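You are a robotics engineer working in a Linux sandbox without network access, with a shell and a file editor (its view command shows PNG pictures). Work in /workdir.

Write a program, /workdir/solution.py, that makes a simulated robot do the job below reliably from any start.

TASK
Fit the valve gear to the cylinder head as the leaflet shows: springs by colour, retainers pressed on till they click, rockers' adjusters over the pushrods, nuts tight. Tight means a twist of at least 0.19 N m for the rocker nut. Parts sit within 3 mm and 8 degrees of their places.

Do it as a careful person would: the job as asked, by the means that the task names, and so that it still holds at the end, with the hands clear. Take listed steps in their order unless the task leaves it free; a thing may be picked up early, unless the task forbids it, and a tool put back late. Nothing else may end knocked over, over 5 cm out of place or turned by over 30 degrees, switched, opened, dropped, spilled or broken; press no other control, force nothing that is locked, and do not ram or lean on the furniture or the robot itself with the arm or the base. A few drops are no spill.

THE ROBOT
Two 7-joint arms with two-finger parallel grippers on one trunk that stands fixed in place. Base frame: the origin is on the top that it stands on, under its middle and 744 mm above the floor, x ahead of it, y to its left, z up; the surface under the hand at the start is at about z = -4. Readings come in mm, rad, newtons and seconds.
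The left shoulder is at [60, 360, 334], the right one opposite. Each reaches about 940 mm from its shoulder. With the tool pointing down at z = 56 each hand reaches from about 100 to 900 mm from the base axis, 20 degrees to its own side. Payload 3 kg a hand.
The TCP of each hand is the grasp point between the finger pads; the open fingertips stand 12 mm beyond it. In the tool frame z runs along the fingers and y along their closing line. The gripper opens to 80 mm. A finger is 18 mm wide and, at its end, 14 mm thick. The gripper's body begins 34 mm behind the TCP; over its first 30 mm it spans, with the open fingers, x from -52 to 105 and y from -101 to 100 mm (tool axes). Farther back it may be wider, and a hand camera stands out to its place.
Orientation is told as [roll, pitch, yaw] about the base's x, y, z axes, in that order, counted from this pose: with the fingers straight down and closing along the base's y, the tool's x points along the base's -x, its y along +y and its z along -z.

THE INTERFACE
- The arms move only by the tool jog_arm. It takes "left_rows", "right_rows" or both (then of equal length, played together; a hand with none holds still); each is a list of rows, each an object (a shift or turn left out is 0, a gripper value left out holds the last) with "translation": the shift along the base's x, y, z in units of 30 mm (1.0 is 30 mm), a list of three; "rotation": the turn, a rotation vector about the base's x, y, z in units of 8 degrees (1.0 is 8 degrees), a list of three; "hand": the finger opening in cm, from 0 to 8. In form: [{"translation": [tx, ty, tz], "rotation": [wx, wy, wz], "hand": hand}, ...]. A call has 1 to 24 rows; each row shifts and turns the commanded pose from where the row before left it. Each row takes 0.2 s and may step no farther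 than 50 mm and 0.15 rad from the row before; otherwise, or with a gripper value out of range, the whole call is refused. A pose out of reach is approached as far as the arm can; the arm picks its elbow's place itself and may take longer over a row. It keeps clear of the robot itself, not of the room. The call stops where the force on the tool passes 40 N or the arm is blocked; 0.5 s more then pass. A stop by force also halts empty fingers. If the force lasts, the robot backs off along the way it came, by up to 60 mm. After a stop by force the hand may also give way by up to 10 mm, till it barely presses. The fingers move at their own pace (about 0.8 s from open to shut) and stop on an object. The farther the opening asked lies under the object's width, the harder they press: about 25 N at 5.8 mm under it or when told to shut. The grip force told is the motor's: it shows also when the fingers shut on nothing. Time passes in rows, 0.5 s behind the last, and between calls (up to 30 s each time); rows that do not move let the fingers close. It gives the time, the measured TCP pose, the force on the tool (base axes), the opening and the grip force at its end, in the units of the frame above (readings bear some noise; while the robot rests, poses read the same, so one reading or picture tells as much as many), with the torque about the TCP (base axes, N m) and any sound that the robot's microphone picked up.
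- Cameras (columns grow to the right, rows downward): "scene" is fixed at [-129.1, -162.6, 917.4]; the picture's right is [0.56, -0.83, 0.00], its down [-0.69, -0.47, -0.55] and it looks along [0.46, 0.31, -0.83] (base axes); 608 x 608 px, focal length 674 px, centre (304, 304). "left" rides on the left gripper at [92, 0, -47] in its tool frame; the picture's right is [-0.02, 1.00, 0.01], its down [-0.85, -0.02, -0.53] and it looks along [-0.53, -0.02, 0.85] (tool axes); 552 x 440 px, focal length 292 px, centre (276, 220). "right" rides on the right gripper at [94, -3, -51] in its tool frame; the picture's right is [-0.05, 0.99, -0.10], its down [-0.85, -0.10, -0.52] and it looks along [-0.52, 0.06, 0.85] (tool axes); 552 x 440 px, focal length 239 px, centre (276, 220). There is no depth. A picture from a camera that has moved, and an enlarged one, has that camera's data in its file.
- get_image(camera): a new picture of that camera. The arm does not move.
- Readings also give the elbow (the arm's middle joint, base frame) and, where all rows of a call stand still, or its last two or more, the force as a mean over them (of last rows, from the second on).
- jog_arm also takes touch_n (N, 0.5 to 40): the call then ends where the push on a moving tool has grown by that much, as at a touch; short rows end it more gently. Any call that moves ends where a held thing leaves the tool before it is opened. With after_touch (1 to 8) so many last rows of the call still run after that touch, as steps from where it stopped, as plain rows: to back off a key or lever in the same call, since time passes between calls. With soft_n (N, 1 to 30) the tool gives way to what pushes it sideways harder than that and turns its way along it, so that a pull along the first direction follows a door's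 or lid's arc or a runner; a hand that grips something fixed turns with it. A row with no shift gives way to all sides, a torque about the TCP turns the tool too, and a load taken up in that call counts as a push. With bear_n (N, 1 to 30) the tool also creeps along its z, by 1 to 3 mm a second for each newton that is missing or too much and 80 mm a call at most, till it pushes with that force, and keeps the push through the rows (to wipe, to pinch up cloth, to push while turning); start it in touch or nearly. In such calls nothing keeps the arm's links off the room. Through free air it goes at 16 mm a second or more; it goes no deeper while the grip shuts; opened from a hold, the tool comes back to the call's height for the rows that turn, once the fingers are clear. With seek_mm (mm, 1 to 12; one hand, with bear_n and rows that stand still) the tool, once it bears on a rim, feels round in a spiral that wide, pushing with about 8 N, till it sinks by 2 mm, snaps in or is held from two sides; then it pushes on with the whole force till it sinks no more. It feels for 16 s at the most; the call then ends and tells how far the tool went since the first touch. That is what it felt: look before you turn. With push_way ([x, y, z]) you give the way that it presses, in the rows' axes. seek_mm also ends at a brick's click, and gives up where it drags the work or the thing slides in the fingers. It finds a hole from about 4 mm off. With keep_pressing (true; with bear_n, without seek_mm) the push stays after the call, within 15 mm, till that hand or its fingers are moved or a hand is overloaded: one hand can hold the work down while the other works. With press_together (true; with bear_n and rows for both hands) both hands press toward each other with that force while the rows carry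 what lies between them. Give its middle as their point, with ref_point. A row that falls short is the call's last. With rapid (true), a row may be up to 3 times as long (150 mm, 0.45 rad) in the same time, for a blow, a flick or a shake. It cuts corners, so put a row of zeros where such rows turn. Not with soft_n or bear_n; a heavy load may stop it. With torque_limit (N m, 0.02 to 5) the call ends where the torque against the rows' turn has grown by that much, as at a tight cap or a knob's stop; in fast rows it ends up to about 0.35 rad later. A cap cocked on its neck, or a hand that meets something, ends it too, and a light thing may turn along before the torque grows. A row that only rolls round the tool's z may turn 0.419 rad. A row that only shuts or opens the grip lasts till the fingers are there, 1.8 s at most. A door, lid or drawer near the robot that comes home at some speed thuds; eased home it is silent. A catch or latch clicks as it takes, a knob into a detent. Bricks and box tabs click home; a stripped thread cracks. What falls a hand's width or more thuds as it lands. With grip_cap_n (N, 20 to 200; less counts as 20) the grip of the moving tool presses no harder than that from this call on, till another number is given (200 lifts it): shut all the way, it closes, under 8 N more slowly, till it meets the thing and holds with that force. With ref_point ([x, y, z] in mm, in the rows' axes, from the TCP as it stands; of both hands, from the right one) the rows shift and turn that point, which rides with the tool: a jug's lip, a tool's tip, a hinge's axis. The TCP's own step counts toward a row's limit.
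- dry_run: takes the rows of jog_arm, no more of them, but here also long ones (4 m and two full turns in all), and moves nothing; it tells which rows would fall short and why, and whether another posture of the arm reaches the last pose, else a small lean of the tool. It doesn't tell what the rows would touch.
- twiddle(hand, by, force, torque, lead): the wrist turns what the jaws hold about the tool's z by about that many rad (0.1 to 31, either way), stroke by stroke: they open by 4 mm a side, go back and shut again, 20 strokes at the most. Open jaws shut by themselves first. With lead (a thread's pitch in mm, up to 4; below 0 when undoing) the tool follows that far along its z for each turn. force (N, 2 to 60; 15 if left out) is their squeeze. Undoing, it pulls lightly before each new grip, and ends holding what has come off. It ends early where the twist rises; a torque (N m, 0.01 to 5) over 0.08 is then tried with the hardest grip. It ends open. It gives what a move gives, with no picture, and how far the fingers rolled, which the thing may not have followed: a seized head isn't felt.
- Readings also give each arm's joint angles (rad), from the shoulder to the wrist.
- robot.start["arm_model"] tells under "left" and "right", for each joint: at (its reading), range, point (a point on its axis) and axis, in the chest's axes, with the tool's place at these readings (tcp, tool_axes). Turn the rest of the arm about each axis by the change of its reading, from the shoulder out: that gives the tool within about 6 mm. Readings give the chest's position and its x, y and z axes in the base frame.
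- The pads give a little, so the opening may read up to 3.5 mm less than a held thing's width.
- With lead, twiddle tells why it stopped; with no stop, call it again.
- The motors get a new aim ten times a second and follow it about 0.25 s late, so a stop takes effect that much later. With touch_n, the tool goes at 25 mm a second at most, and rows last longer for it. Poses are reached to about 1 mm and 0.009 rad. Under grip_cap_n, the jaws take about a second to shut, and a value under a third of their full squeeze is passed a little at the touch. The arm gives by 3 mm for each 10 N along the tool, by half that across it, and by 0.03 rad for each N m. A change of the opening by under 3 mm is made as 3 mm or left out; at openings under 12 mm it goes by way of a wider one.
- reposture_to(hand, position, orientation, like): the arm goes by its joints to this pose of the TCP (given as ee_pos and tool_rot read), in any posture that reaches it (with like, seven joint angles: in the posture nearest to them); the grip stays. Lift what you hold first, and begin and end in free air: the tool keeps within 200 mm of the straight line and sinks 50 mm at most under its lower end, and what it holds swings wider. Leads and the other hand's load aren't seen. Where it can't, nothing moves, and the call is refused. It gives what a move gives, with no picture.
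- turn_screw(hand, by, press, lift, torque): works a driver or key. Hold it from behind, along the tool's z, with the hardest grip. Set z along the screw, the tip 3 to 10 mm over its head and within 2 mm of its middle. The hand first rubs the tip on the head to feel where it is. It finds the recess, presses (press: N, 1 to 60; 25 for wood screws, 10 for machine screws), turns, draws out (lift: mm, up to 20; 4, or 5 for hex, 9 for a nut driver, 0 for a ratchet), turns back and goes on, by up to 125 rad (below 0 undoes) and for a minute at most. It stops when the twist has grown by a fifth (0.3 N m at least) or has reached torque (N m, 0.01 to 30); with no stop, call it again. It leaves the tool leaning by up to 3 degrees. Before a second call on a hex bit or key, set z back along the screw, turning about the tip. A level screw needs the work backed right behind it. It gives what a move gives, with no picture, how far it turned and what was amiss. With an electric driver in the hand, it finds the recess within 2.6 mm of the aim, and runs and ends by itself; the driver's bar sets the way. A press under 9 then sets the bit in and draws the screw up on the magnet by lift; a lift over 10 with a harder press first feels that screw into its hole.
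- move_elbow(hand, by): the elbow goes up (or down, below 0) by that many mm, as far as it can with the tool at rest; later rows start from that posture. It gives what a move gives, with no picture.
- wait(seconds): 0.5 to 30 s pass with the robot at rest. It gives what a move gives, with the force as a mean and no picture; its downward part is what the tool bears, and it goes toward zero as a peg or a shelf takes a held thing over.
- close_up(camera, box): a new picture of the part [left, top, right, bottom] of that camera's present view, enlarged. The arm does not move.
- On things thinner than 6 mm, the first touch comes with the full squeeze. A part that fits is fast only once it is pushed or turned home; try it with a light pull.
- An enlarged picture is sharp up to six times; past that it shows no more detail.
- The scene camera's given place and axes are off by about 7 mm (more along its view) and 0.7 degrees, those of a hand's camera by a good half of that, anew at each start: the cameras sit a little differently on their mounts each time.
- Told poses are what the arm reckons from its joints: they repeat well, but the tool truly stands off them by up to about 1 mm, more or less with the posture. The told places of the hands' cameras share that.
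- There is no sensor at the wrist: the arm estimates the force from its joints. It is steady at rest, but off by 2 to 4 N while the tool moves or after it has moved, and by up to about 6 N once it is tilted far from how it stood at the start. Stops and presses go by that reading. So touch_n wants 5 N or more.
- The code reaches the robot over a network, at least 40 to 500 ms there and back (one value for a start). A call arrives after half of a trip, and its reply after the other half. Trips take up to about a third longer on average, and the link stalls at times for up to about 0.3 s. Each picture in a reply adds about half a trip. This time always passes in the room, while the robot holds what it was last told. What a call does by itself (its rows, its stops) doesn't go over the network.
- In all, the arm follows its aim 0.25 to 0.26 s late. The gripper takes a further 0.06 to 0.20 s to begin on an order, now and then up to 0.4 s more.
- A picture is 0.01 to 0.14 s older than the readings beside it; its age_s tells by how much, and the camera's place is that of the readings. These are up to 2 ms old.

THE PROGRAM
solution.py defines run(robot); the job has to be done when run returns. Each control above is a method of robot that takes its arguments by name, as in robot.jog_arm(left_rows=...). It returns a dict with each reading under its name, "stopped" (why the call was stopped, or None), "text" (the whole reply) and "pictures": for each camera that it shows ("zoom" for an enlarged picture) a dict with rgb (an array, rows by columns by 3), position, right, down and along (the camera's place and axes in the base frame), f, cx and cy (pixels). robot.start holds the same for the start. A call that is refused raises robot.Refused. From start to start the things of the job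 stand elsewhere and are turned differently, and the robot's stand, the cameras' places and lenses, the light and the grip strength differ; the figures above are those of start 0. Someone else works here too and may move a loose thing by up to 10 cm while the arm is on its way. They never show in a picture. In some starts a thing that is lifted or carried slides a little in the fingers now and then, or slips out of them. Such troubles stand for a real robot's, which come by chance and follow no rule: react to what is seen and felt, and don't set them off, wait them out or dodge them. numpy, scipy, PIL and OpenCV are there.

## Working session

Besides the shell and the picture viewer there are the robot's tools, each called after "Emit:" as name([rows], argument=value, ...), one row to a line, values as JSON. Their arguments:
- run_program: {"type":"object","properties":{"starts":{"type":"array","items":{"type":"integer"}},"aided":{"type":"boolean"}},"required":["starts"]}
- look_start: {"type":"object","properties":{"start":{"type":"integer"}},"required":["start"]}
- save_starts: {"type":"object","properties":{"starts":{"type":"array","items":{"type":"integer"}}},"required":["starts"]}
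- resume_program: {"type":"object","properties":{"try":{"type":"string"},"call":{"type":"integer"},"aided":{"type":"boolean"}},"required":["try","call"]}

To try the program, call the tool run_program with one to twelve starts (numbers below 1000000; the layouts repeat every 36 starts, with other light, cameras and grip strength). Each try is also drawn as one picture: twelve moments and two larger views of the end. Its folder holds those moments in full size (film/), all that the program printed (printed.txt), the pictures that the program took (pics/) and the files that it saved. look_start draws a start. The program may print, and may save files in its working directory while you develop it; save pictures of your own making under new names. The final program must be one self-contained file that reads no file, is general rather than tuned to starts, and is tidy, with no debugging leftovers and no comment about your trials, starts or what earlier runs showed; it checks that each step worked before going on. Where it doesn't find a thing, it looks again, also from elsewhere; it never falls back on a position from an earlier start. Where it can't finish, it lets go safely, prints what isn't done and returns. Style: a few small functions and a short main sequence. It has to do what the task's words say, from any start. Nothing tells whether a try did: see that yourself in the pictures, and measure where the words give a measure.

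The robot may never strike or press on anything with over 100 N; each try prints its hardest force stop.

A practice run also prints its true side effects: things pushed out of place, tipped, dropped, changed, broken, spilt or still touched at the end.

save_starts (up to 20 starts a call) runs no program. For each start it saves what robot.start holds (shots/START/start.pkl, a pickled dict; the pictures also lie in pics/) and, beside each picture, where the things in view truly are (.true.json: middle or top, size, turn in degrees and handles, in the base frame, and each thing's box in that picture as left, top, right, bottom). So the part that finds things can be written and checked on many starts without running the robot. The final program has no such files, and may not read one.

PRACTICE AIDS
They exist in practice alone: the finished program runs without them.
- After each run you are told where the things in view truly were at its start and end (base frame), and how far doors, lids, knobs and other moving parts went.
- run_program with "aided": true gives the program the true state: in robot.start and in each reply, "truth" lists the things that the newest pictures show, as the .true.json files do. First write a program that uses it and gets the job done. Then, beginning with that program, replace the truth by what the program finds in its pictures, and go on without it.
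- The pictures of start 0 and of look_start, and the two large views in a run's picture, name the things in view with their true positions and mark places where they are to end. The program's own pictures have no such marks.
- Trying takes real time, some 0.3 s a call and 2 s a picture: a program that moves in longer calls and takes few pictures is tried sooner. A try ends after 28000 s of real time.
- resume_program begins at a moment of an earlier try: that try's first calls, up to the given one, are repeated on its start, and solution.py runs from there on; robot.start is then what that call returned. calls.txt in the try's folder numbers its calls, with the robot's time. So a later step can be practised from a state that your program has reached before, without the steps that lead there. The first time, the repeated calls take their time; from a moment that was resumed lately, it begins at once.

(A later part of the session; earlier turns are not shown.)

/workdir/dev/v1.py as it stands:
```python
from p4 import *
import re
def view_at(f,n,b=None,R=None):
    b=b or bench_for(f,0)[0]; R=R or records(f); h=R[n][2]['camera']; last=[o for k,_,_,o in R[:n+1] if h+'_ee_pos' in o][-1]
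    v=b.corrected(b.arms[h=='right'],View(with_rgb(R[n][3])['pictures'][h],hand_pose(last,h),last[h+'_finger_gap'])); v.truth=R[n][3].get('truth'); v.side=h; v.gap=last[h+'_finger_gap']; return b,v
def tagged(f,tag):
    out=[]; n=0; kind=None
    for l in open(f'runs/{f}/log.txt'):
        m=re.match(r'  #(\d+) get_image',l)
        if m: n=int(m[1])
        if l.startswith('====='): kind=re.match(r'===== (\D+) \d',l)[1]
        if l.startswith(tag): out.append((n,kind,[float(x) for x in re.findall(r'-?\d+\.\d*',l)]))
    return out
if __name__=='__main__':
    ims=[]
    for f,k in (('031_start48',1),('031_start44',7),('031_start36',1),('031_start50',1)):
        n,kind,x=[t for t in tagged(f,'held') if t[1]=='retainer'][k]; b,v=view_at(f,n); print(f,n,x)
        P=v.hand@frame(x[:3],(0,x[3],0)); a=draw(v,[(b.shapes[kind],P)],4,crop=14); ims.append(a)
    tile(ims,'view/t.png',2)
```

```bash
cd /workdir; cat src/f_bench.py; cat dev/g1.py
```

```text
# ---------------------------------------------------------------- the bench

LIKELY, SURE = 0.4, 0.62
# The nearest that the wall behind the bench can be, in the axes of the mat.
WALL = [(700 - 0.05 * abs(y), y, z) for y in range(-780, 790, 30) for z in range(0, 500, 30)]
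# The arms' feet and the camera's post between them.
FEET = np.vstack([lathe(60 + 15 * (z < 150), y, (65, z), sides=40) for y in (-360, 360) for z in range(0, 280, 14)]
                 + [lathe(0, 0, (42, z)) for z in range(0, 150, 14)]
                 + [lathe(-0.16 * z, -0.2 * z, (25, 130 + z), sides=8) for z in range(0, 600, 25)])


class Seat:
    """A part's place on the head."""

    def __init__(self, kind, step, station):
        y, z, self.entry, self.slack = STEPS[step]
        self.kind, self.step, self.station, self.place = kind, step, station, np.array([STATIONS[station], y, z])
        self.yaw = None

    def __str__(self):
        return f"{self.kind} {self.station + 1}"


class Bench:
    """What is known of the head, the loose parts and the things that stand round them."""

    def __init__(self, robot):
        self.arms = [Arm(robot, "left"), Arm(robot, "right")]
        self.active, self.scale, self.head = None, 1.0, np.eye(4)
        self.body, self.shapes = Shape(head_solids(), 4), {}
        self.fitted, self.loose, self.mistaken, self.colours = [], [], [], []
        self.counted, self.shifts = 0, itertools.cycle((0, 50, -40))
        self.leaflet = self.cloths = self.rack = self.mat = self.wall = np.zeros((0, 3))

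    @property
    def board(self):
        return self.head[2, 3] - DECK * self.scale

    @property
    def lane(self):
        """The height at which a hand and its load pass over everything."""
        return self.head[2, 3] + 122 * self.scale + 28

    @property
    def lacks_part(self):
        return len(self.loose + self.fitted) < self.counted

    def use(self, arm):
        for other in self.arms:
            if other is not arm:
                other.park()
        self.active = arm

    def corrected(self, arm, view):
        return view.but(pose=view.pose @ arm.mount, rgb=view.rgb * arm.gain, screens=view.screens + [(self.body, self.head)])

    def look(self, arm):
        return self.corrected(arm, arm.picture())

    def sweep(self, arm, shift):
        """Pictures from straight above the arm's half of the bench. The wrist keeps off a wall that may run askew."""
        self.use(arm)
        arm.open(0)
        views = []
        for n, y in enumerate(np.add((530, 380, 230, 80), shift)):
            for x in (335, min(455, 500 - 0.27 * y))[::(-1) ** n]:
                arm.travel(frame((x, arm.sign * y, 260 + shift / 2), (0, 0.55, 0)))
                views.append(arm.picture())
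        return views

    def circle(self, arm, place):
        """Pictures of one place from all round."""
        self.use(arm)
        arm.open(80)
        above = arm.pushed_out(frame((*place[:2], 195)), 330)
        views = []
        for wrist in (2.25, 0.75, -0.75, -2.25):
            arm.travel(above @ turned(z=arm.easy_yaw(place) + arm.sign * wrist))
            views.append(arm.picture())
        return views

    def find_head(self, views):
        """The head's likeliest pose, with its size, and the view that shows it."""
        bare = Shape(head_solids(), 4)
        found = [(*fit(bare, guess, [view], [5, 5, 0, 0, 0, 0.05], [6, 4, 3, 2]), view)
                 for view in views for guess in head_guesses(view)]
        pose, support, view = max(found, key=lambda f: f[1], default=(None, 0, None))
        log('find_head', support)  # dev
        if support < 0.5:
            raise Trouble("the cylinder head was not found")
        return pose, view

    def calibrate(self, arm, views, guess, eye):
        """Finds how the arm's camera sits and what it takes for grey. Gives the head's pose, with its size."""
        close = self.circle(arm, guess[:3, 3])
        pads = Shape([box(-9, 9, a * s, b * s, -9.8, 5.5) for s in (-1, 1) for a, b in ((40, 49), (49, 54))], 1)
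        tries = []
        for start in (shifted(z=z) for z in (-7, 0, 7)):
            moved = [view.but(pose=view.pose @ start, screens=[]) for view in close]
            rough = start @ calibrate(pads, [view.hand for view in close], moved, [3, 3, 4] + [0] * 8, np.geomspace(20, 3, 8))[1]
            moved = [view.but(pose=view.pose @ rough) for view in views + close]
            for grow in (0.96, 1, 1.04):
                poses = [eye @ frame(scale=grow) @ inv(eye) @ guess] * len(moved)
                support, mount, pose = calibrate(self.body, poses, moved, [2, 2, 3] + [0.007] * 3 + [5, 5, 8, 0.02, 0.03],
                                                 [16, 16, 12, 12, 8, 6, 4, 3, 2, 2, 2])
                tries.append((support, rough @ mount, pose))
        support, arm.mount, pose = max(tries, key=lambda t: t[0])
        log('calibrate', arm.side, np.array([t[0] for t in tries]), arm.mount[:3, 3], pose[:3, 3], norm(pose[:3, 0]))  # dev
        if support < 0.48:
            raise Trouble("the cylinder head could not be measured")
        deck = apply(pose, [(x, y, 0.5) for x in range(-104, 105, 13) for y in range(-40, 53, 13)])
        moved = [view.but(pose=view.pose @ arm.mount, screens=view.screens + [(self.body, pose)]) for view in views + close]
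        greys = [view.colours(view.pixels(deck))[view.shows(deck)] for view in moved]
        arm.gain = np.float32(138 / np.mean([np.median(grey, 0) for grey in greys if len(grey) > 20], 0))
        return pose

    def measure(self):
        """Finds the head, calibrates both cameras on it and takes stock of the bench."""
        shift = next(self.shifts)
        views = {arm: self.sweep(arm, shift) for arm in self.arms}
        guess, view = self.find_head(sum(views.values(), []))
        poses = [self.calibrate(arm, views[arm], guess, view.pose) for arm in self.arms[::-1]]
        self.scale = np.mean([norm(pose[:3, 0]) for pose in poses])
        self.head = frame(poses[-1][:3, 3], yaw_of(poses[-1]) * UP)
        self.shapes = part_shapes(self.scale)
        self.record([])
        self.take_stock([self.corrected(arm, view) for arm in self.arms for view in views[arm]])

    def survey(self):
        """Looks over the whole bench again, from other places than the last time."""
        arms, shift = sorted(self.arms, key=lambda arm: arm is not self.active), next(self.shifts)
        views = [(arm, view) for arm in arms for view in self.sweep(arm, shift)]
        near = sorted((self.corrected(*pair) for pair in views), key=lambda view: distance(view.pose, self.head))[:4]
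        if not self.track_head(*near):
            guess = self.find_head(near)[0]
            self.head = frame((*guess[:2, 3], self.head[2, 3]), yaw_of(guess) * UP)
            self.track_head(*near)
        self.take_stock([self.corrected(*pair) for pair in views])

    def take_stock(self, views):
        table = self.board - BOARD
        self.leaflet = bulk(views, "paper", table, 290)
        self.cloths = np.vstack([bulk(views, kind, table, 115) for kind in ("red cloth", "blue cloth")])
        self.loose = []
        for kind in ("red spring", "blue spring", "nut", "rocker", "retainer", "pushrod"):
            self.find_parts(kind, views)
        self.counted = len(self.loose + self.fitted)
        racked = [part for part in self.loose if part.kind == "pushrod" and part.place[2] > self.board + 36 * self.scale]
        self.rack = np.vstack([self.rack] + [drum(*rod.place[:2], 26, self.board, self.board + 21 * self.scale) for rod in racked])
        grid = np.array(list(itertools.product(range(120, 560, 6), range(-560, 560, 6), [self.board])))
        green = sum((likeness(view.colours(view.pixels(grid)), "mat") > 0.4) & view.shows(grid) for view in views)
        self.mat = grid[green > 1]
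        self.wall = apply(turned(z=np.radians((cv2.minAreaRect(np.float32(self.mat[:, :2]))[2] + 45) % 90 - 45)), WALL)
        if not self.fitted:
            self.colours = [max(("red spring", "blue spring"), key=lambda kind: colour_share(kind, label, views))
                            for label in (self.on_head(box(x - 8.5, x + 8.5, -54, -49, 0.5, 0.6)) for x in STATIONS)]
        log('stock', self.colours, *[f'\n   {p.kind} {p.place} lean {p.lean:.2f} merit {p.merit:.2f}' for p in self.loose])  # dev

    def find_parts(self, kind, views):
        """Adds the parts of one kind to the loose ones."""
        shape, found, tried = self.shapes[kind], [], []
        missing = (2 if "spring" in kind else 4) - sum(known.kind == kind for known in self.fitted + self.loose)
        guesses = [(*guess, view.pose[:3, 3]) for view in views * (missing > 0) for guess in part_guesses(view, kind, shape, self.board)]
        for _, pose, eye in sorted(guesses, key=lambda guess: -guess[0]):
            if sum(part.merit > SURE for part in found) >= missing or len(tried) > 120:
                break
            if self.is_vacant(pose, self.loose + found) and sum(distance(pose, other) < 12 for other in tried) < 3:
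                tried.append(pose)
                lower = frame((pose[:3, 3] - eye) * BOARD / (eye[2] - pose[2, 3])) @ pose
                part = max((fit_part(kind, self.shapes, start, views) for start in (pose, lower)), key=lambda p: p.merit)
                part = settle(part, self.shapes, part.views) if part.merit > 0.28 else part
                if part.merit > LIKELY and self.is_vacant(part.pose, self.loose + found) and self.is_resting(part):
                    found.append(part)
        log('found', kind, len(guesses), len(tried), np.array(sorted([p.merit for p in found])[::-1]))  # dev
        self.loose += sorted(found, key=lambda part: -part.merit)[:missing]

    def is_vacant(self, pose, parts):
        place = pose[:3, 3]
        taken = [norm(self.points(part) - place, axis=1).min() < 11 for part in parts + self.mistaken]
        in_head = (abs(apply(inv(self.head), place)[:2] / self.scale - (0, 3)) < (126, 65)).all()
        return in_work_area(place) and not (any(taken) or in_head or (norm(self.leaflet[:, :2] - place[:2], axis=1) < 8).any())

    def is_resting(self, part):
        return -BOARD - 10 < apply(part.pose, self.shapes[part.kind].corners)[:, 2].min() - self.board < 10

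    def points(self, part):
        return apply(part.pose, np.vstack([self.shapes[part.kind].points[::4], self.shapes[part.kind].corners]))

    def obstacles(self, target=None):
        """A tree of points on all that an arm must keep clear of, when it goes for the target."""
        clouds = [FEET, self.leaflet, self.rack, self.wall, apply(self.head, self.body.points)]
        clouds += [self.points(part) for part in self.loose if part is not target]
        if target and self.points(target)[:, 2].min() < self.board - 5:
            clouds.append(self.mat - 1.5 * UP)
        points = np.vstack(clouds)
        return cKDTree(points[np.unique((points / 3).round(), axis=0, return_index=True)[1]])

    def floor_under(self, hand):
        return self.board - BOARD * (hand[2, 3] < self.board + 11)

    def on_head(self, points):
        return apply(self.head, self.scale * np.asarray(points))

    def seated(self, seat):
        return Part(seat.kind, self.head @ frame(self.scale * seat.place))

    def is_home(self, seat, pose):
        miss = pose[:3, 3] - self.seated(seat).place
        return norm(miss[:2]) < 2.8 and miss[2] < seat.slack * self.scale

    def record(self, fitted):
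        self.fitted = fitted
        solids = head_solids() + [solid + seat.place for seat in fitted for solid in SOLIDS[seat.kind]]
        self.body = Shape([self.scale * solid for solid in solids], 3)

    def track_head(self, *views):
        """Updates the head's pose. Tells whether it is still about there."""
        views = [view.but(screens=[screen for screen in view.screens if screen[0] is not self.body]) for view in views]
        pose, support = fit(self.body, self.head, views, [2, 2, 1, 0, 0, 0.01], [8, 6, 4, 3, 2, 2])
        log('head', pose[:3, 3], round(yaw_of(pose), 4), round(support, 2))  # dev
        if support > 0.42:
            self.head = pose
        return support > 0.42


from t5 import *
import p4, multiprocessing as mp
def sim(b,out):
    rests=swaps=sw=0
    for step,st in itertools.product(STEPS,range(4)):
        seat=Seat(b.colours[st] if step=='spring' else step,step,st)
        for it in range(5):
            t0=time.time(); C=[]; p4.log=lambda *a:C.append(a[1])
            try:
                arm,goal,gap,grip=plan_pick(b,seat); swaps+=arm is not b.active; b.active=arm; p=grip.part; q=best_posture(b,arm,goal,b.obstacles(p))[1]; sw+=abs(q[2])>.1
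                b.loose.remove(p); arm.held=grip.held; arm.reply=dict(arm.reply,**{arm.side+'_finger_gap':grip.width-1})
                s=f'{seat} {arm.side[0]} {p.place.round()} lean {p.lean:.2f} tilt {np.arccos(min(1,goal[2,2])):.2f} q3 {q[2]:.1f} gap {gap:.0f} held {grip.held.place.round(1)} {grip.held.lean:.2f}'
                hand=REGRIP+min(fitting_cost(b,o,seat) for o in b.arms)
                if is_ready(arm.held) and fitting_cost(b,arm,seat,arm.held)<hand:
                    g=plan_drop(b,fitting_hands(b,arm,seat,arm.held)); b.record(b.fitted+[seat])
                    if C[0]>25 or C[1]>14 or V: out.append(f'{s} FIT {np.array(C)} t{time.time()-t0:.1f}')
                    break
                g=plan_drop(b,resting_hands(b,arm,seat)); q=Part(p.kind,g@arm.held.pose); up=frame(q.place)@squared(q,UP); up=shifted(z=b.board-apply(up,b.shapes[p.kind].corners)[:,2].min())@up
                b.loose.append(Part(p.kind,up,.7)); rests+=1
                if V or it>1 or C[0]>45 or time.time()-t0>12: out.append(f'{s} REST {q.place.round()} {q.lean:.2f} {np.array(C)} t{time.time()-t0:.1f}')
            except Trouble as e:
                out.append(f'{seat} TROUBLE {np.array(C)} {[np.r_[p.place.round(),p.lean] for p in b.loose if p.kind==seat.kind]} t{time.time()-t0:.1f}'); b.record(b.fitted+[seat]); break
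    return f'rests {rests} swaps {swaps} swung {sw}'
def stocked(f):
    b,_,T=bench_for(f,0); d=pickle.load(open(f"runs/{f}/stock.pkl","rb")); vars(b).update(d); b.loose=[Part(*p) for p in d['loose']]; b.active=b.arms[0]; return b
def one(f):
    out=[]; t0=time.time(); s=sim(stocked(f),out); return '\n   '.join([f'{f} L{int(f[9:])%36} {s} t{time.time()-t0:.0f}']+out)
V='-v' in sys.argv
if __name__=='__main__':
    A=[a for a in sys.argv[1:] if a!='-v']; R={int(f[9:])%36:f for f in RUNS if (not A or str(int(f[9:])%36) in A)}
    with mp.Pool(2) as P:
        for s in P.imap(one,[R[k] for k in sorted(R)]): print(s,flush=True)
```

```bash
cd /workdir; cat src/c_view.py src/d_find.py
```

```text
# ---------------------------------------------------------------- pictures

def hand_pose(reading, side):
    """The TCP's pose with z up the gripper, y along the closing line and the camera at -x."""
    pose = frame(reading[side + "_ee_pos"])
    pose[:3, :3] = Rotation.from_euler("xyz", reading[side + "_tool_rot"]).as_matrix()
    return pose


def finger_solids(gap):
    g = gap / 2
    return [solid * (1, s, 1) for s in (-1, 1) for solid in (
        box(-10.5, 10.5, g - 1, g + 15.5, -13.5, 8),
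        np.vstack([box(-11, 11, g + 7, g + 16, 6, 7), box(-12, 12, g + 9, g + 26, 24, 35)]))]


class View:
    """A hand camera's picture, with the shapes that stand in its way."""

    def __init__(self, picture, hand, gap):
        self.rgb = cv2.GaussianBlur(picture["rgb"].astype(np.float32), (0, 0), 0.7)
        self.focal, self.centre = picture["f"], np.array([picture["cx"], picture["cy"]]) - 0.5
        self.pose = frame(picture["position"])
        self.pose[:3, :3] = Rotation.from_matrix(np.c_[picture["right"], picture["down"], picture["along"]]).as_matrix()
        self.hand, self.screens = hand, [(Shape(finger_solids(gap), 30), hand)]
        self.unhanded = self.clear()

    def but(self, **changes):
        view = copy.copy(self)
        vars(view).update(changes)
        return view

    def project(self, points):
        return self.centre + self.focal * points[..., :2] / np.maximum(points[..., 2:], 1)

    def pixels(self, points):
        return self.project(apply(inv(self.pose), points))

    def on_level(self, pixels, z):
        rays = np.c_[(np.reshape(pixels, (-1, 2)) - self.centre) / self.focal, np.ones(len(pixels))] @ self.pose[:3, :3].T
        return self.pose[:3, 3] + rays * (z - self.pose[2, 3]) / np.minimum(rays[:, 2:], -0.05)

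    def colours(self, pixels):
        grid = np.atleast_2d(pixels[..., 0]).astype(np.float32), np.atleast_2d(pixels[..., 1]).astype(np.float32)
        return cv2.remap(self.rgb, *grid, cv2.INTER_LINEAR, borderMode=cv2.BORDER_REPLICATE).reshape(*pixels.shape[:-1], 3)

    def shows(self, points):
        pixels = self.pixels(points)
        seen = (pixels > 2).all(1) & (pixels < np.array(self.rgb.shape[1::-1]) - 3).all(1)
        for shape, pose in self.screens:
            seen[seen] = ~shape.hides(apply(inv(pose), self.pose[:3, 3]), apply(inv(pose), points[seen]))
        return seen

    def clear(self):
        """A mask of the pixels that none of the screens covers."""
        mask = np.ones(self.rgb.shape[:2], np.uint8)
        for shape, pose in self.screens:
            for solid in shape.solids:
                cv2.fillConvexPoly(mask, cv2.convexHull(np.int32(self.pixels(apply(pose, solid)).round())), 0)
        return mask

    def outline(self, shape, pose):
        """The shape's edge points in sight and their directions, in its own frame."""
        index = shape.edges(apply(inv(pose), self.pose[:3, 3]))
        index = index[self.shows(apply(pose, shape.points[index]))]
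        return shape.points[index], shape.tangents[index]

    def match(self, points, tangents, relative, reach):
        """The picture's nearest edges across an outline: their pixels, normals and strengths."""
        pixels = self.project(apply(relative, points))
        along = self.project(apply(relative, points + 0.1 * tangents)) - pixels
        along /= norm(along, axis=1, keepdims=True) + 1e-9
        normal = along[:, ::-1] * (1, -1)
        step = max(0.5, reach / 12)
        offsets = np.arange(-reach - 2 * step, reach + 2.01 * step, step)
        lines = pixels[:, None] + offsets[:, None] * normal[:, None]
        profile = sum(self.colours(lines + k * along[:, None]) for k in (-1.5, 0, 1.5)) / 3
        slope = norm(profile[:, 2:] - profile[:, :-2], axis=2) / (2 * step) / (profile.mean((1, 2)) + 25)[:, None]
        a, m, b = slope[:, :-2], slope[:, 1:-1], slope[:, 2:]
        merit = ((m >= a) & (m > b)) * m / (m + 0.1) * np.exp(-(offsets[2:-2] / reach) ** 2)
        k = np.arange(len(pixels)), merit.argmax(1)
        shift = offsets[2 + k[1]] + step * np.clip(0.5 * (b[k] - a[k]) / (2 * m[k] - a[k] - b[k] + 1e-9), -1, 1)
        return pixels + shift[:, None] * normal, normal, (merit[k] > 0) * m[k] ** 2 / (m[k] ** 2 + 0.06 ** 2)


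def adjust(sightings, spread, reaches):
    """Robust least squares for the x that lays each (shape, view, place), at place(x), on the view's edges."""
    spread = np.array(spread, float)
    x, support = np.zeros(len(spread)), 0.0
    for n, reach in enumerate(reaches):
        if n % 3 == 0:
            outlines = [(view, place, *view.outline(shape, place(x * spread))) for shape, view, place in sightings]
        rows, strengths = [], []
        for view, place, points, tangents in outlines:
            if len(points) > 8:
                poses = inv(view.pose) @ [place((x + dx) * spread) for dx in np.r_[[0 * x], 1e-3 * np.eye(len(x))]]
                target, normal, strength = view.match(points, tangents, poses[0], reach)
                rows.append([((view.project(apply(pose, points)) - target) * normal).sum(1) for pose in poses])
                strengths.append(strength)
        if not rows:
            return x * spread, 0.0
        rows, strength = np.hstack(rows), np.concatenate(strengths)
        error, slopes, step = rows[0], (rows[1:] - rows[0]).T / 1e-3, 0 * x
        for _ in range(5):
            weight = strength / (1 + ((error + slopes @ step) / max(0.5, reach / 4)) ** 2) / reach ** 2
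            step = -np.linalg.solve(slopes.T @ (slopes * weight[:, None]) + np.eye(len(x)), slopes.T @ (weight * error) + x)
        x += step
        support = np.mean(strength * np.exp(-(error + slopes @ step) ** 2))
    return x * spread, support


def fit(shape, pose, views, spread, reaches):
    """The pose, moved and turned about its own axes, that suits the views best, and its share of true edges."""
    def place(x):
        return pose @ frame(x[:3], x[3:])

    best, support = adjust([(shape, view, place) for view in views], spread, reaches)
    return place(best), support


# ---------------------------------------------------------------- finding loose parts

class Part:
    def __init__(self, kind, pose, merit=0.0, views=()):
        self.kind, self.pose, self.merit, self.views = kind, pose, merit, list(views)

    @property
    def place(self):
        return self.pose[:3, 3]

    @property
    def lean(self):
        """How far the part is from standing the way it is fitted."""
        up = self.pose[2, 2] if self.kind in ("rocker", "nut") else abs(self.pose[2, 2])
        return np.arccos(np.clip(up, -1, 1))


def likeness(rgb, kind):
    """From 0 to 1: how well colours suit a kind of thing."""
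    r, g, b = np.moveaxis(np.log((rgb + 10) / 150), -1, 0)
    mean, spread = np.float32(TINTS[kind])
    misfit = (((np.stack([r - g, g - b, (r + g + b) / 3], -1) - mean) / spread) ** 2).sum(-1)
    return 1 / (1 + (misfit / 4) ** 2)


def peaks(score, count, floor=0.0):
    rows, cols = np.nonzero((score >= cv2.dilate(score, np.ones((9, 9)))) & (score > floor))
    return np.c_[cols, rows][np.argsort(-score[rows, cols])[:count]]


def spots(image, size):
    return cv2.GaussianBlur(image, (0, 0), size) - cv2.GaussianBlur(image, (0, 0), 2 * size)


def silhouette(view, shape, pose, margin=0):
    """A mask of the shape as the view has it, and the pixel of the mask's corner."""
    corners = [view.pixels(apply(pose, solid)) for solid in shape.solids]
    low, high = (np.clip(f(np.vstack(corners), axis=0), -200, 800).astype(int) for f in (np.min, np.max))
    mask = np.zeros((high - low + 2 * margin + 2)[::-1], np.uint8)
    for pixels in corners:
        cv2.fillConvexPoly(mask, cv2.convexHull(np.int32((pixels - low + margin) * 8)), 1, shift=3)
    return mask, low - margin


def attitudes(kind):
    """The ways in which a loose part can lie."""
    lying = turned(x=np.pi / 2)
    if kind == "rocker":
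        return [turned(z=a) @ turned(y=roll) for a in np.arange(16) * np.pi / 16 for roll in (0, np.pi / 2)]
    return [np.eye(4)] + [turned(z=a) @ lying for a in np.arange(16) * np.pi / (8 if kind == "nut" else 16)]


def covering_poses(view, like, shape, poses):
    """Each pose shifted to where the shape best covers a patch of colour, and the contrast there."""
    padded = cv2.copyMakeBorder(like, 300, 500, 300, 400, cv2.BORDER_CONSTANT, value=0.3)
    for pose in poses:
        slack = int(10 * view.focal / distance(view.pose, pose))
        mask, corner = silhouette(view, shape, pose, 5)
        rim = cv2.dilate(mask, np.ones((9, 9))) - mask
        (left, top), (rows, cols) = corner + 300 - slack, np.add(mask.shape, 2 * slack)
        score = cv2.matchTemplate(padded[top:top + rows, left:left + cols],
                                  np.float32(mask / max(mask.sum(), 1) - rim / max(rim.sum(), 1)), cv2.TM_CCORR)
        _, best, _, at = cv2.minMaxLoc(score)
        place = view.on_level([view.pixels(pose[:3, 3]) + at - slack], pose[2, 3])[0]
        yield best, frame(place - pose[:3, 3]) @ pose


def part_guesses(view, kind, shape, ground):
    """Rough poses of parts of one kind, each with its contrast."""
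    like = likeness(view.rgb, kind)
    size = view.focal / (view.pose[2, 3] - ground)
    patches = spots(like * view.clear(), 5 * size)
    resting = [(attitude, ground - apply(attitude, shape.corners)[:, 2].min()) for attitude in attitudes(kind)]
    for seed in peaks(patches, 25, 0.08):
        if in_work_area(view.on_level([seed], ground + 20)[0]):
            poses = [frame(view.on_level([seed], z)[0]) @ attitude for attitude, z in resting]
            first, *others = covering_poses(view, like, shape, poses)
            yield from (found for found in (first, max(others, key=lambda f: f[0])) if found[0] > 0.33)
            if kind == "pushrod":
                half = shape.corners[:, 2].max()
                yield 3 * patches[seed[1], seed[0]], frame(view.on_level([seed], ground + 4 + 2 * half)[0] - half * UP)


def in_work_area(place):
    on_foot_plate = place[0] < 165 and abs(abs(place[1]) - 360) < 85
    return 30 < place[0] < 700 and abs(place[1]) < 740 and not on_foot_plate


def colour_share(kind, points, views):
    """How much of what the views show at these points has the kind's colour."""
    shares = [likeness(view.colours(view.pixels(points)), kind)[view.shows(points)] for view in views]
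    return np.concatenate(shares + [[0.0]]).mean()


def contrast(kind, shape, pose, view):
    """How much more the part's silhouette has its colour than the rim round it."""
    mask, corner = silhouette(view, shape, pose, 6)
    rim = cv2.dilate(mask, np.ones((11, 11))) - cv2.dilate(mask, np.ones((3, 3)))
    shares = []
    for area in (mask, rim):
        pixels = np.argwhere(area)[::3, ::-1] + corner
        pixels = pixels[(pixels >= 0).all(1) & (pixels < view.rgb.shape[1::-1]).all(1)]
        pixels = pixels[view.unhanded[pixels[:, 1], pixels[:, 0]] > 0]
        shares.append(likeness(view.rgb[pixels[:, 1], pixels[:, 0]], kind).sum() / (len(pixels) + 1))
    return shares[0] - shares[1]


def fit_part(kind, shapes, pose, views, sway=0.12):
    """The part near a pose, with a merit from its edges and its colour."""
    shape, sway = (shapes["rod top"], 0) if kind == "pushrod" and pose[2, 2] > 0.95 else (shapes[kind], sway)
    views = sorted(views, key=lambda view: distance(view.pose, pose))
    views = list(itertools.islice((view for view in views if view.shows(apply(pose, shape.points[::9])).mean() > 0.3), 4))
    if not views:
        return Part(kind, pose)
    reaches = np.geomspace(max(4, 5 * views[0].focal / distance(views[0].pose, pose)), 1.7, 6)
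    pose, support = fit(shape, pose, views, [3, 3, 3, sway, sway, 0.1 * (kind == "rocker")], reaches)
    merit = support * np.clip(0.4 + 1.3 * np.mean([contrast(kind, shape, pose, view) for view in views]), 0, 1)
    if kind == "rocker":
        locknut = shape.solids[4] * (0.7, 1, 1)
        merit += 0.3 * np.subtract(*[colour_share("nut", apply(pose, locknut * (1, end, 1)), views) for end in (1, -1)])
    return Part(kind, pose, merit, views)


def lookalikes(kind):
    """Rounds of turns after which a part looks much the same."""
    if kind == "rocker":
        rolls = [turned(z=end) @ turned(y=roll) for end in (0, np.pi) for roll in np.arange(8) * np.pi / 4]
        return [rolls, [turned(x=pitch) for pitch in (-0.25, 0, 0.25)], rolls[:8]]
    leans = [turned(0.7 * np.cos(a), 0.7 * np.sin(a)) for a in np.arange(6) * np.pi / 3]
    return [[]] if kind == "pushrod" else [leans, [turned(x=np.pi)]]


def settle(part, shapes, views):
    """The best of the poses that the part might be mistaken for."""
    def best(poses):
        return max([part] + [fit_part(part.kind, shapes, pose, views) for pose in poses], key=lambda rival: rival.merit)

    if part.kind not in ("rocker", "pushrod"):
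        part = best(frame(part.place + z * UP) for z in (-10, -4, 2))
    for turns in lookalikes(part.kind):
        part = best(part.pose @ turn for turn in turns)
        part = best(shifted(z=z) @ part.pose for z in (-5, 5))
    if part.kind != "rocker" and part.lean < 0.17:
        part = fit_part(part.kind, shapes, frame(part.place), views, sway=0)
    return part


def head_guesses(view):
    """Poses of the head from rows of four evenly spaced bores or labels."""
    level = 52
    r, g, b = np.log(view.rgb + 25).transpose(2, 0, 1)
    size = 4 * view.focal / (view.pose[2, 3] - level)
    for score, y in ((-spots(r + g + b, size), SPAN), (spots(r + b - 2 * g, size) + abs(spots(r - b, size)), LABEL_Y)):
        points = view.on_level(peaks(score, 40), level)
            scale = norm(b - a) / np.ptp(STATIONS)
            if 0.85 < scale < 1.15 and all(norm(points - a - t * (b - a), axis=1).min() < 4 for t in (1 / 3, 2 / 3)):
                yield frame((a + b) / 2, np.arctan2(*(b - a)[1::-1]) * UP, scale) @ shifted(y=-y)


def calibrate(shape, poses, views, spread, reaches):
    """Fits a camera's mount along with a shape's place, yaw and size. Gives support, mount and the first pose."""
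    def placed(pose, x):
        return pose @ frame(x[6:9], x[9] * UP, 1 + x[10])

    def sighting(pose, view):
        return shape, view, lambda x: view.pose @ inv(view.pose @ frame(x[:3], x[3:6])) @ placed(pose, x)

    best, support = adjust([sighting(pose, view) for pose, view in zip(poses, views)], spread, reaches)
    return support, frame(best[:3], best[3:6]), placed(poses[0], best)


def large_patches(view, kind):
    patch = cv2.morphologyEx(np.uint8(likeness(view.rgb, kind) > 0.4) * view.clear(), cv2.MORPH_CLOSE, np.ones((7, 7)))
    mask = np.zeros_like(patch)
    for line in cv2.findContours(patch, cv2.RETR_EXTERNAL, cv2.CHAIN_APPROX_SIMPLE)[0]:
        if cv2.contourArea(line) > 1500:
            cv2.fillPoly(mask, [cv2.convexHull(line) if kind == "paper" else line], 1)
    return mask


def bulk(views, kind, table, height):
    """Points on the outside of what the views' large patches of one colour may be, sloping away from the robot."""
    axes = np.arange(150, 720, 10), np.arange(-780, 780, 10), table + np.arange(10, height, 10)
    grid = np.stack(np.meshgrid(*axes, indexing="ij"), -1)
    votes = np.zeros((2, *grid.shape[:3]))
    for view in views:
        pixels = np.float32(view.pixels(grid)).reshape(len(grid), -1, 2)
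        mask, clear = large_patches(view, kind), cv2.erode(view.clear(), np.ones((21, 21)), borderValue=0)
        votes += [cv2.remap(m * clear, pixels, None, cv2.INTER_NEAREST).reshape(grid.shape[:3]) for m in (mask, 1 - mask)]
    full = np.logical_and.accumulate(votes[1] <= 0.3 * votes[0], axis=2)
    foot = cv2.morphologyEx(np.uint8(full[..., 0] & (votes[0, ..., 0] > 0)), cv2.MORPH_OPEN, np.ones((3, 3)))
    full &= grid[..., 2] - table < 19 * (np.cumsum(foot, 0) * foot)[..., None]
    return grid[full & ~ndimage.binary_erosion(full)]
```

```bash
cd /workdir; ps -eo pid,etimes,time,cmd | grep g1.py | head; cat /tmp/g1.txt | cut -c1-260; cat dev/mk.py; cat dev/ed.py; ls src dev runs | head -120
```

```text
 8345       0 00:00:00 grep g1.py
# mk.py [RUN STATE [only-expression]] -> dev solution.py
import sys,glob,zlib,base64,pickle
s=''.join(open(f).read() for f in sorted(glob.glob('/workdir/src/*.py')))+open('/workdir/dev/wrap.py').read()
a=sys.argv[1:]
if a and a[0]!='-':
    b=open(f'/workdir/runs/{a[0]}/state_{a[1]}.pkl','rb').read(); print('call',pickle.loads(b)['call'])
    s+=f'_STATE = {base64.b64encode(zlib.compress(b))!r}\n'
if len(a)>2: s+=f'_ONLY = lambda b, seat: {a[2]}\n'
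open('/workdir/solution.py','w').write(s)
import re,ast,builtins
src=''.join(open(f).read() for f in sorted(glob.glob('/workdir/src/*.py')))
have=set(re.findall(r'def (\w+)',src))|{n.attr for n in ast.walk(ast.parse(src)) if isinstance(n,ast.Attribute) and isinstance(n.ctx,ast.Store)}|{'KEEP_OUT','PARKED'}
for o,at in set(re.findall(r'\b(bench|arm|seat|part|grip|view|self|held|active|seen)\.(\w+)',src)):
    if at not in have: print('LINT attr',o,at)
T=ast.parse(src); names=set(dir(builtins))|{'log','trouble'}
for n in ast.walk(T):
    if isinstance(n,ast.Name) and isinstance(n.ctx,ast.Store): names.add(n.id)
    if isinstance(n,(ast.FunctionDef,ast.ClassDef)): names.add(n.name)
    if isinstance(n,ast.arg): names.add(n.arg)
    if isinstance(n,ast.alias): names.add(n.asname or n.name)
for n in {n.id for n in ast.walk(T) if isinstance(n,ast.Name)}-names: print('LINT name',n)
import symtable
top=symtable.symtable(src,'s','exec'); G={x.get_name() for x in top.get_symbols() if x.is_assigned() or x.is_imported()}|set(dir(builtins))|{'log','trouble'}
def walk(t):
    for x in t.get_symbols():
        if x.is_global() and x.get_name() not in G: print('LINT global',t.get_name(),x.get_name())
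    for c in t.get_children(): walk(c)
walk(top)
def edit(p,*pairs):
    p='/workdir/src/'+p.split('/')[-1]; s=open(p).read()
    for a,b in pairs:
        if isinstance(a,tuple):
            i=s.index(a[0]); j=s.index(a[1],i) if a[1] else len(s); s=s[:i]+b+s[j:]
        else:
            assert a in s,a
            s=s.replace(a,b)
    open(p,'w').write(s)
dev:
C0.pkl
base.py
c1.py
cal.pkl
chain.py
col.pkl
core.py
data.py
dims.py
e1.py
e10.py
e10h.py
e11.py
e12.py
e13.py
e2.py
e3.py
e4.py
e5.py
e6.py
e7.py
e8.py
e9.py
ed.py
g1.py
h0.py
h1.py
h2.py
h2b.py
h3.py
head.pkl
head2.pkl
head3.pkl
k1.py
k2.py
k3.py
k4.py
kin.py
l1.py
l2.py
lg.sh
lgn.sh
m1.py
m2.py
m3.py
m4.py
mk.py
p0.py
p1.py
p2.py
p3.py
p4.py
p5.py
q.py
r1.py
s.sh
s1.py
s2.py
src_bak1
t1.py
t2.py
t3.py
t4.py
t5.py
t6.py
tile.py
v1.py
v2.py
v3.py
v4.py
v5.py
w1.py
wrap.py

runs:
004_start0
005_start0
006_start0
007_start0
008_start0
009_start1
009_start10
009_start11
009_start13
009_start2
009_start3
010_start0
010_start12
010_start14
010_start15
010_start16
010_start17
010_start4
010_start5
010_start6
010_start7
010_start8
010_start9
011_start18
011_start19
011_start20
011_start21
011_start22
011_start23
011_start24
011_start25
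011_start26
011_start27
011_start28
011_start29
012_start30
012_start31
012_start32
012_start33
012_start34
012_start35
013_start0
014_start0
015_start2
```

```bash
cd /workdir; cat dev/wrap.py; cat dev/s.sh dev/lg.sh; cat dev/t5.py | head -60; cat dev/v2.py
```

```text
# ======== dev recorder (not part of the final program)
import pickle as _pk, time as _tm, traceback as _tb, builtins as _bi
_real_run = run
_LOG = None
def log(*a):
    if _LOG: _bi.print(*a, file=_LOG, flush=True)
class _Rec:
    def __init__(s, robot):
        s._r = robot; s.start = robot.start; s.Refused = robot.Refused; s.n = 0
        s.f = open('replies.pkl', 'wb'); s.save('start', {}, robot.start)
    def save(s, name, k, o):
        d = dict(o); d['pictures'] = {c: {a: b for a, b in p.items() if a != 'rgb'} for c, p in (o.get('pictures') or {}).items()}
        _pk.dump((s.n, name, k, d), s.f); s.f.flush()
    def __getattr__(s, name):
        def call(**k):
            try:
                o = getattr(s._r, name)(**k)
            except s._r.Refused as e:
                s.n += 1; s.save(name, k, {'refused': str(e)}); log(f'  #{s.n} {name} REFUSED {e}'); raise
            s.n += 1; s.save(name, k, o)
            h = k.get('hand') or k.get('camera') or ('left' if 'left_rows' in k else 'right')
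            extra = [l[:150] for l in o['text'].split('\n') if not l.startswith(('left_', 'right_', 'chest', 'time_s', 'left joints', 'right joints'))]
            kk = {a: b for a, b in k.items() if not a.endswith('_rows') and a not in ('hand', 'camera')}
            if h + '_ee_pos' in o and name != 'get_image':
                log(f"  #{s.n} {name[:3]} {h[0]} t={o['time_s']} {kk or ''} {o[h+'_ee_pos']} {o[h+'_tool_rot']} F{o[h+'_wrist_force']} Tz{o[h+'_torque'][2]} g{o[h+'_finger_gap']}/{o[h+'_grasp_force']}", *extra)
            else:
                log(f'  #{s.n} {name} {h[0]}', *(extra if name == 'dry_run' else []))
            if h + '_ee_pos' in o: s.last = o
            if name == 'get_image' and o.get('truth') and _KIND and h != 'scene' and s.last[h + '_finger_gap'] > 3:
                T = [t for t in o['truth'] if _NAMES.get(t['name']) == _KIND[-1]]
                T = sorted(T, key=lambda t: norm(np.subtract(t['centre'], s.last[h + '_ee_pos'])[:2]))[:1]
                log('     TRUE', *[(t['centre'], t['yaw'], t['tilt']) for t in T])
            return o
        return call
def run(robot):
    global _LOG
    _LOG = open('log.txt', 'w'); np.set_printoptions(precision=2, suppress=True, linewidth=200)
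    globals()['print'] = lambda *a: (log('PRINT', *a), a[0].startswith('Stopped') and _bi.print(a[0]) if isinstance(a[0], str) else 0)
    try:
        _real_run(_Rec(robot))
    except Exception:
        log(_tb.format_exc()); _bi.print('CRASH', _tb.format_exc().split('\n')[-2])
    log('cpu', _tm.process_time())

_KIND = []
_NAMES = {'red valve spring':'red spring','blue valve spring':'blue spring','spring retainer':'retainer','rocker nut':'nut','pushrod':'pushrod','rocker arm':'rocker'}
_fill, _prepare = fill, prepare
def fill(b, seat):
    if any((f.step, f.station) == (seat.step, seat.station) for f in b.fitted): return
    skip = '_ONLY' in globals() and not _ONLY(b, seat)
    if skip and _KIND: return
    _KIND.append(seat.kind); n = b.arms[0].robot.n
    log('=====', seat, 'call', n, 't', b.active.reply['time_s'])
    d = {k: getattr(b, k) for k in ('head', 'scale', 'leaflet', 'cloths', 'rack', 'mat', 'wall', 'colours', 'counted')}
    d.update(loose=[(p.kind, p.pose, p.merit) for p in b.loose], fitted=[(f.kind, f.step, f.station) for f in b.fitted], active=b.arms.index(b.active), call=n, **{a.side: (a.mount, a.gain) for a in b.arms})
    _pk.dump(d, open(f'state_{seat.step}{seat.station + 1}.pkl', 'wb'))
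    if len(_KIND) == 1: _pk.dump(d, open('cal.pkl', 'wb'))
    if not skip: _fill(b, seat)
def prepare(b):
    if '_STATE' not in globals(): return _prepare(b)
    import base64, zlib
    d = _pk.loads(zlib.decompress(base64.b64decode(_STATE))); vars(b).update(d)
    b.loose = [Part(*p) for p in d['loose']]; b.active = b.arms[d['active']]; b.shapes = part_shapes(b.scale); b.record([Seat(*f) for f in d['fitted']])
    for a in b.arms: a.mount, a.gain = d[a.side]
_stand_clear = stand_clear
def stand_clear(b):
    _stand_clear(b)
    r = b.arms[0].robot; c = r.start['pictures'].get('scene') or r.get_image(camera='scene')['pictures']['scene']
    for name, P in (('leaflet', b.leaflet[b.leaflet[:, 2] < 240]), ('end', apply(b.head, b.body.corners))):
        if (name == 'end') == bool(b.fitted) and len(P):
            q = (P - c['position']) @ np.c_[c['right'], c['down'], c['along']]; px = np.clip(q[:, :2] / q[:, 2:] * c['f'] + (c['cx'], c['cy']), 0, 607)
            cv2.imwrite(name + '.png', r.close_up(camera='scene', box=[*px.min(0).astype(int).tolist(), *px.max(0).astype(int).tolist()])['pictures']['zoom']['rgb'][..., ::-1])
#!/bin/sh
# high-level log of a run
grep -v '^  #\|^   [a-z]\|^found\|^ranked\|^calibrate' /workdir/runs/$1/log.txt | sed 's/  */ /g; s/\[ /[/g; s/ \]/]/g; s/\.0\([],]\)/\1/g' | tr '\n' '|' | sed 's/|=====/\n=====/g; s/|PICK/\nPICK/g; s/|INSERT/\nINSERT/g; s/|SET/\nSET/g; s/|PRINT/\nPRINT/g'; echo
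#!/bin/sh
sed "s/stops so far[^N]*N//; s/; the commanded pose now lies on the row's line, as far along as [a-z ]*//; s/; the commanded pose is now the m[a-z ]*//; s/the force on the tool changed by as much as was asked/touch/; s/, ('valve gear leaflet'[^)]*)//; s/ (\(left\|right\) hand)//" /workdir/runs/$1/log.txt | grep -v get_image
from p4 import *
from scipy.stats import theilslopes
RUNS=[f.split('/')[-2] for f in sorted(glob.glob('/workdir/runs/0[23]*/cal.pkl')) if f.split('/')[-2][:3] in('025','027','028','029','030')]
def all_truth(f):
    T=[];k=0
    for n,name,kw,o in records(f):
        k+=name=='get_image'
        if k>24: break
        for t in o.get('truth') or []:
            if not any(t['name']==u['name'] and norm(np.subtract(t['centre'],u['centre']))<8 for u in T): T.append(t)
    return T
def compare(L,T):
    used=[];out=[]
    for t in T:
        if t['name'] in NAMES:
            m=[p for p in L if p.kind==NAMES[t['name']] and norm((p.place-t['centre'])[:2])<6]; used+=m
            tilt=t['tilt'] if NAMES[t['name']] in('rocker','nut') else min(t['tilt'],180-t['tilt'])
            if not m or abs(np.degrees(m[0].lean)-tilt)>14: out.append(f"BAD {NAMES[t['name']]} {t['centre']} {t['tilt']} {[(round(np.degrees(p.lean)),round(float(p.merit),2)) for p in m]}")
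    for p in L:
        if p not in used and (sum(NAMES.get(t['name'])==p.kind for t in T)>=(2 if 'spring' in p.kind else 4) or p.lean>.1 or p.merit<.5): out.append(f'EXTRA {p.kind} {p.place.round()} {p.lean:.2f} {p.merit:.2f}')
    return out
if __name__=='__main__':
  for f in RUNS:
    d=pickle.load(open(f'runs/{f}/cal.pkl','rb')); L=[Part(*p) for p in d['loose']]; P=d['leaflet']
    ys=np.unique(P[:,1]); xs=[P[P[:,1]==y,0].min() for y in ys]; m,c=theilslopes(xs,ys,method='joint')[:2]
    print(f[:3],f[9:],len(L),''.join(c[0] for c in d['colours']),f'yaw {-np.degrees(np.arctan(m)):.0f} foot {c*np.cos(np.arctan(m)):.0f} y {ys[0]:.0f}..{ys[-1]:.0f}',*compare(L,all_truth(f)))
from v1 import *
import collections
D=collections.defaultdict(list)
for f in '025_start36 025_start38 025_start39 031_start36 031_start44 031_start48 031_start50'.split():
    R=records(f); b=bench_for(f,0)[0]; H={n:x for n,k,x in tagged(f,'head')}
    for n,kind,x in tagged(f,'held'):
        if n in H and max(x[6:8])>.45:
            _,v=view_at(f,n,b,R); v.screens=v.screens[:1]; T=[t for t in v.truth if NAMES.get(t['name'])==kind and norm(t['centre']-v.hand[:3,3])<45]; hd=[t for t in v.truth if t['name']=='cylinder head']
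            if kind!='rocker' and hd: D[kind].append((f,b.scale,v,x,T[0]['centre'] if T else None,np.r_[np.subtract(H[n][:2],hd[0]['centre'][:2]),0]))
def test(kind,solids):
    E=[];S=[];X=[]; sh={}
    for f,s,v,x,t,he in D[kind]:
        if f not in sh: sh[f]=Shape([s*q for q in solids],1.5)
        P=v.hand@frame(x[:3],(0,x[3],0))
        for _ in range(2): P,sup=fit(sh[f],P,[v],[1.5,.2,3,.005,.08,.005],[7,5,4,3,2,2])
        S.append(sup); X.append((inv(v.hand)@P)[:3,3])
        if t is not None: E.append(np.r_[(P[:3,3]-t)@v.hand[:3,:3],he@v.hand[:3,:2]])
    return f'n {len(S)}/{len(E)} sup {np.mean(S):.3f} held {np.mean(X,0)} sd {np.std(X,0)[0]:.2f} err {np.mean(E,0)} sd {np.std(E,0)}'
if __name__=='__main__':
    for k in D: print(k,test(k,SOLIDS[k]))
    for c in (.5,.8,1.1):
      for h in (4.5,5):
        print(c,h,test('retainer',[lathe(0,0,(12.5-c,-4.5),(12.5,c-4.5),(12.5,4.5-c),(12.5-c,4.5)),drum(0,0,h,-4.52,4.52)]))
    for r,z in ((12.2,4.5),(12.2,4.2),(12.4,4.1)): print(r,z,test('retainer',[drum(0,0,r,-z,z),drum(0,0,4.8,-z-.02,z+.02)]))
```

```bash
cd /workdir; grep -h dry_run runs/031*/log.txt runs/03[23]*/log.txt | cut -d' ' -f6- | sed 's/[0-9]\+/N/g' | sort | uniq -c | sort -rn | head -8; sleep 560; cat /tmp/g1.txt | cut -c1-230
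```

```text
    122 every row is in reach
    108 right hand would fall short: row N, N, N, N (row N: the arm would meet the other arm; short by N.N mm and N.N rad; no clear posture reaches the las
     31 right hand would fall short: row N, N, N, N (row N: the arm would meet the other arm; short by N.N mm and N.N rad; no clear posture reaches the last
     10 right hand would fall short: row N, N (row N: the arm would meet the robot's body; short by N.N mm and N.N rad; no clear posture reaches the last pose
     10 left hand would fall short: row N, N (row N: the arm would meet the robot's body; short by N.N mm and N.N rad; another posture of the arm reaches the
      7 left hand would fall short: row N (row N: joint N at its end (N is at the shoulder); short by N.N mm and N.N rad; another posture of the arm reaches 
      4 left hand would fall short: row N, N (row N: joint N, N at its end (N is at the shoulder); short by N.N mm and N.N rad; another posture of the arm re
      3 right hand would fall short: row N, N, N, N (row N: the arm would meet the other arm; short by N.N mm and N.N rad; another posture of the arm reach
025_start36 L0 rests 10 swaps 17 swung 1 t60
   nut 4 TROUBLE [] [] t0.0
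027_start1 L1 rests 6 swaps 8 swung 2 t58
   rocker 4 TROUBLE [] [array([407.  , 150.  ,  14.  ,   0.03])] t0.8
027_start2 L2 rests 8 swaps 12 swung 4 t63
025_start39 L3 rests 3 swaps 11 swung 1 t43
   blue spring 3 TROUBLE [8.6] [] t0.3
   red spring 4 TROUBLE [4.1] [] t0.3
   nut 4 r [ 172. -261.   19.] lean 0.00 tilt 0.80 q3 0.0 gap 37 held [ 3.9  0.  -9.8] 0.80 REST [ 342. -134.   20.] 0.10 [16.5  4.3] t13.5
028_start40 L4 rests 2 swaps 4 swung 2 t36
   rocker 4 TROUBLE [] [array([ 176.  , -234.  ,    7.  ,    0.29])] t0.9
028_start41 L5 rests 4 swaps 5 swung 3 t50
029_start42 L6 rests 1 swaps 8 swung 6 t22
027_start7 L7 rests 9 swaps 16 swung 1 t61
028_start44 L8 rests 4 swaps 9 swung 3 t45
029_start45 L9 rests 4 swaps 8 swung 6 t42
   rocker 4 r [ 241. -452.    6.] lean 1.56 tilt 0.60 q3 0.0 gap 37 held [  2.1  -0.  -17.8] 2.16 REST [210. 124.  20.] 1.29 [47.1 31.3] t6.9
028_start46 L10 rests 9 swaps 15 swung 6 t59
   nut 4 r [ 228. -306.   10.] lean 1.56 tilt 0.70 q3 -1.4 gap 38 held [ 4.2 -0.  -2.5] 2.26 REST [ 390. -212.   21.] 1.56 [46.9 31.6] t10.3
028_start47 L11 rests 4 swaps 10 swung 5 t40
   red spring 4 TROUBLE [11.6] [] t0.4
   retainer 4 TROUBLE [] [array([208., 272.,  15.,   0.])] t0.8
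028_start48 L12 rests 2 swaps 4 swung 2 t25
028_start49 L13 rests 10 swaps 16 swung 0 t66
   blue spring 3 TROUBLE [] [array([293., 392.,  22.,   0.])] t0.4
   rocker 4 r [ 166. -269.    2.] lean 3.04 tilt 0.71 q3 0.0 gap 36 held [  2.8   0.  -17.1] 2.44 REST [ 414. -134.   18.] 2.14 [53.9 34.3] t5.7
028_start50 L14 rests 5 swaps 10 swung 1 t48
   retainer 4 TROUBLE [] [array([206.  , 248.  ,   9.  ,   0.82])] t0.2
   nut 4 TROUBLE [] [] t0.0
028_start51 L15 rests 7 swaps 7 swung 2 t54
   rocker 4 r [ 492. -362.   20.] lean 1.57 tilt 0.30 q3 0.0 gap 37 held [  0.7   0.  -19. ] 1.27 REST [ 492. -362.   24.] 0.97 [23.7 28.9] t3.6
   rocker 4 r [ 492. -362.   20.] lean 1.57 tilt 0.30 q3 0.0 gap 37 held [  0.7  -0.  -19. ] 1.27 REST [ 492. -362.   24.] 0.97 [23.7 28.9] t3.7
   rocker 4 r [ 492. -362.   20.] lean 1.57 tilt 0.30 q3 0.0 gap 37 held [  0.7   0.  -19. ] 1.27 REST [ 492. -362.   24.] 0.97 [23.7 28.9] t3.7
028_start52 L16 rests 5 swaps 6 swung 2 t55
029_start53 L17 rests 5 swaps 6 swung 0 t43
029_start54 L18 rests 4 swaps 6 swung 3 t40
029_start55 L19 rests 3 swaps 5 swung 2 t49
029_start56 L20 rests 4 swaps 9 swung 1 t55
029_start57 L21 rests 1 swaps 2 swung 3 t29
029_start58 L22 rests 3 swaps 5 swung 4 t56
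   rocker 4 r [ 448. -461.   18.] lean 1.96 tilt 0.24 q3 0.0 gap 37 held [  1.4  -0.  -17.9] 1.82 REST [ 468. -362.   22.] 0.95 [50.1 29.2] t20.7
029_start59 L23 rests 4 swaps 7 swung 1 t61
   nut 3 r [ 293. -375.   19.] lean 0.00 tilt 0.45 q3 0.0 gap 36 held [  2.4   0.  -11. ] 0.45 REST [ 468. -410.   20.] 0.00 [15.1  3.5] t12.3
   nut 4 r [ 255. -399.   19.] lean 0.00 tilt 0.60 q3 0.0 gap 37 held [  3.1   0.  -10.6] 0.60 REST [ 438. -410.   20.] 0.00 [14.5  3.6] t12.5
029_start60 L24 rests 2 swaps 9 swung 4 t36
   rocker 4 TROUBLE [] [] t0.0grep: runs/03[23]*/log.txt: No such file or directory
```

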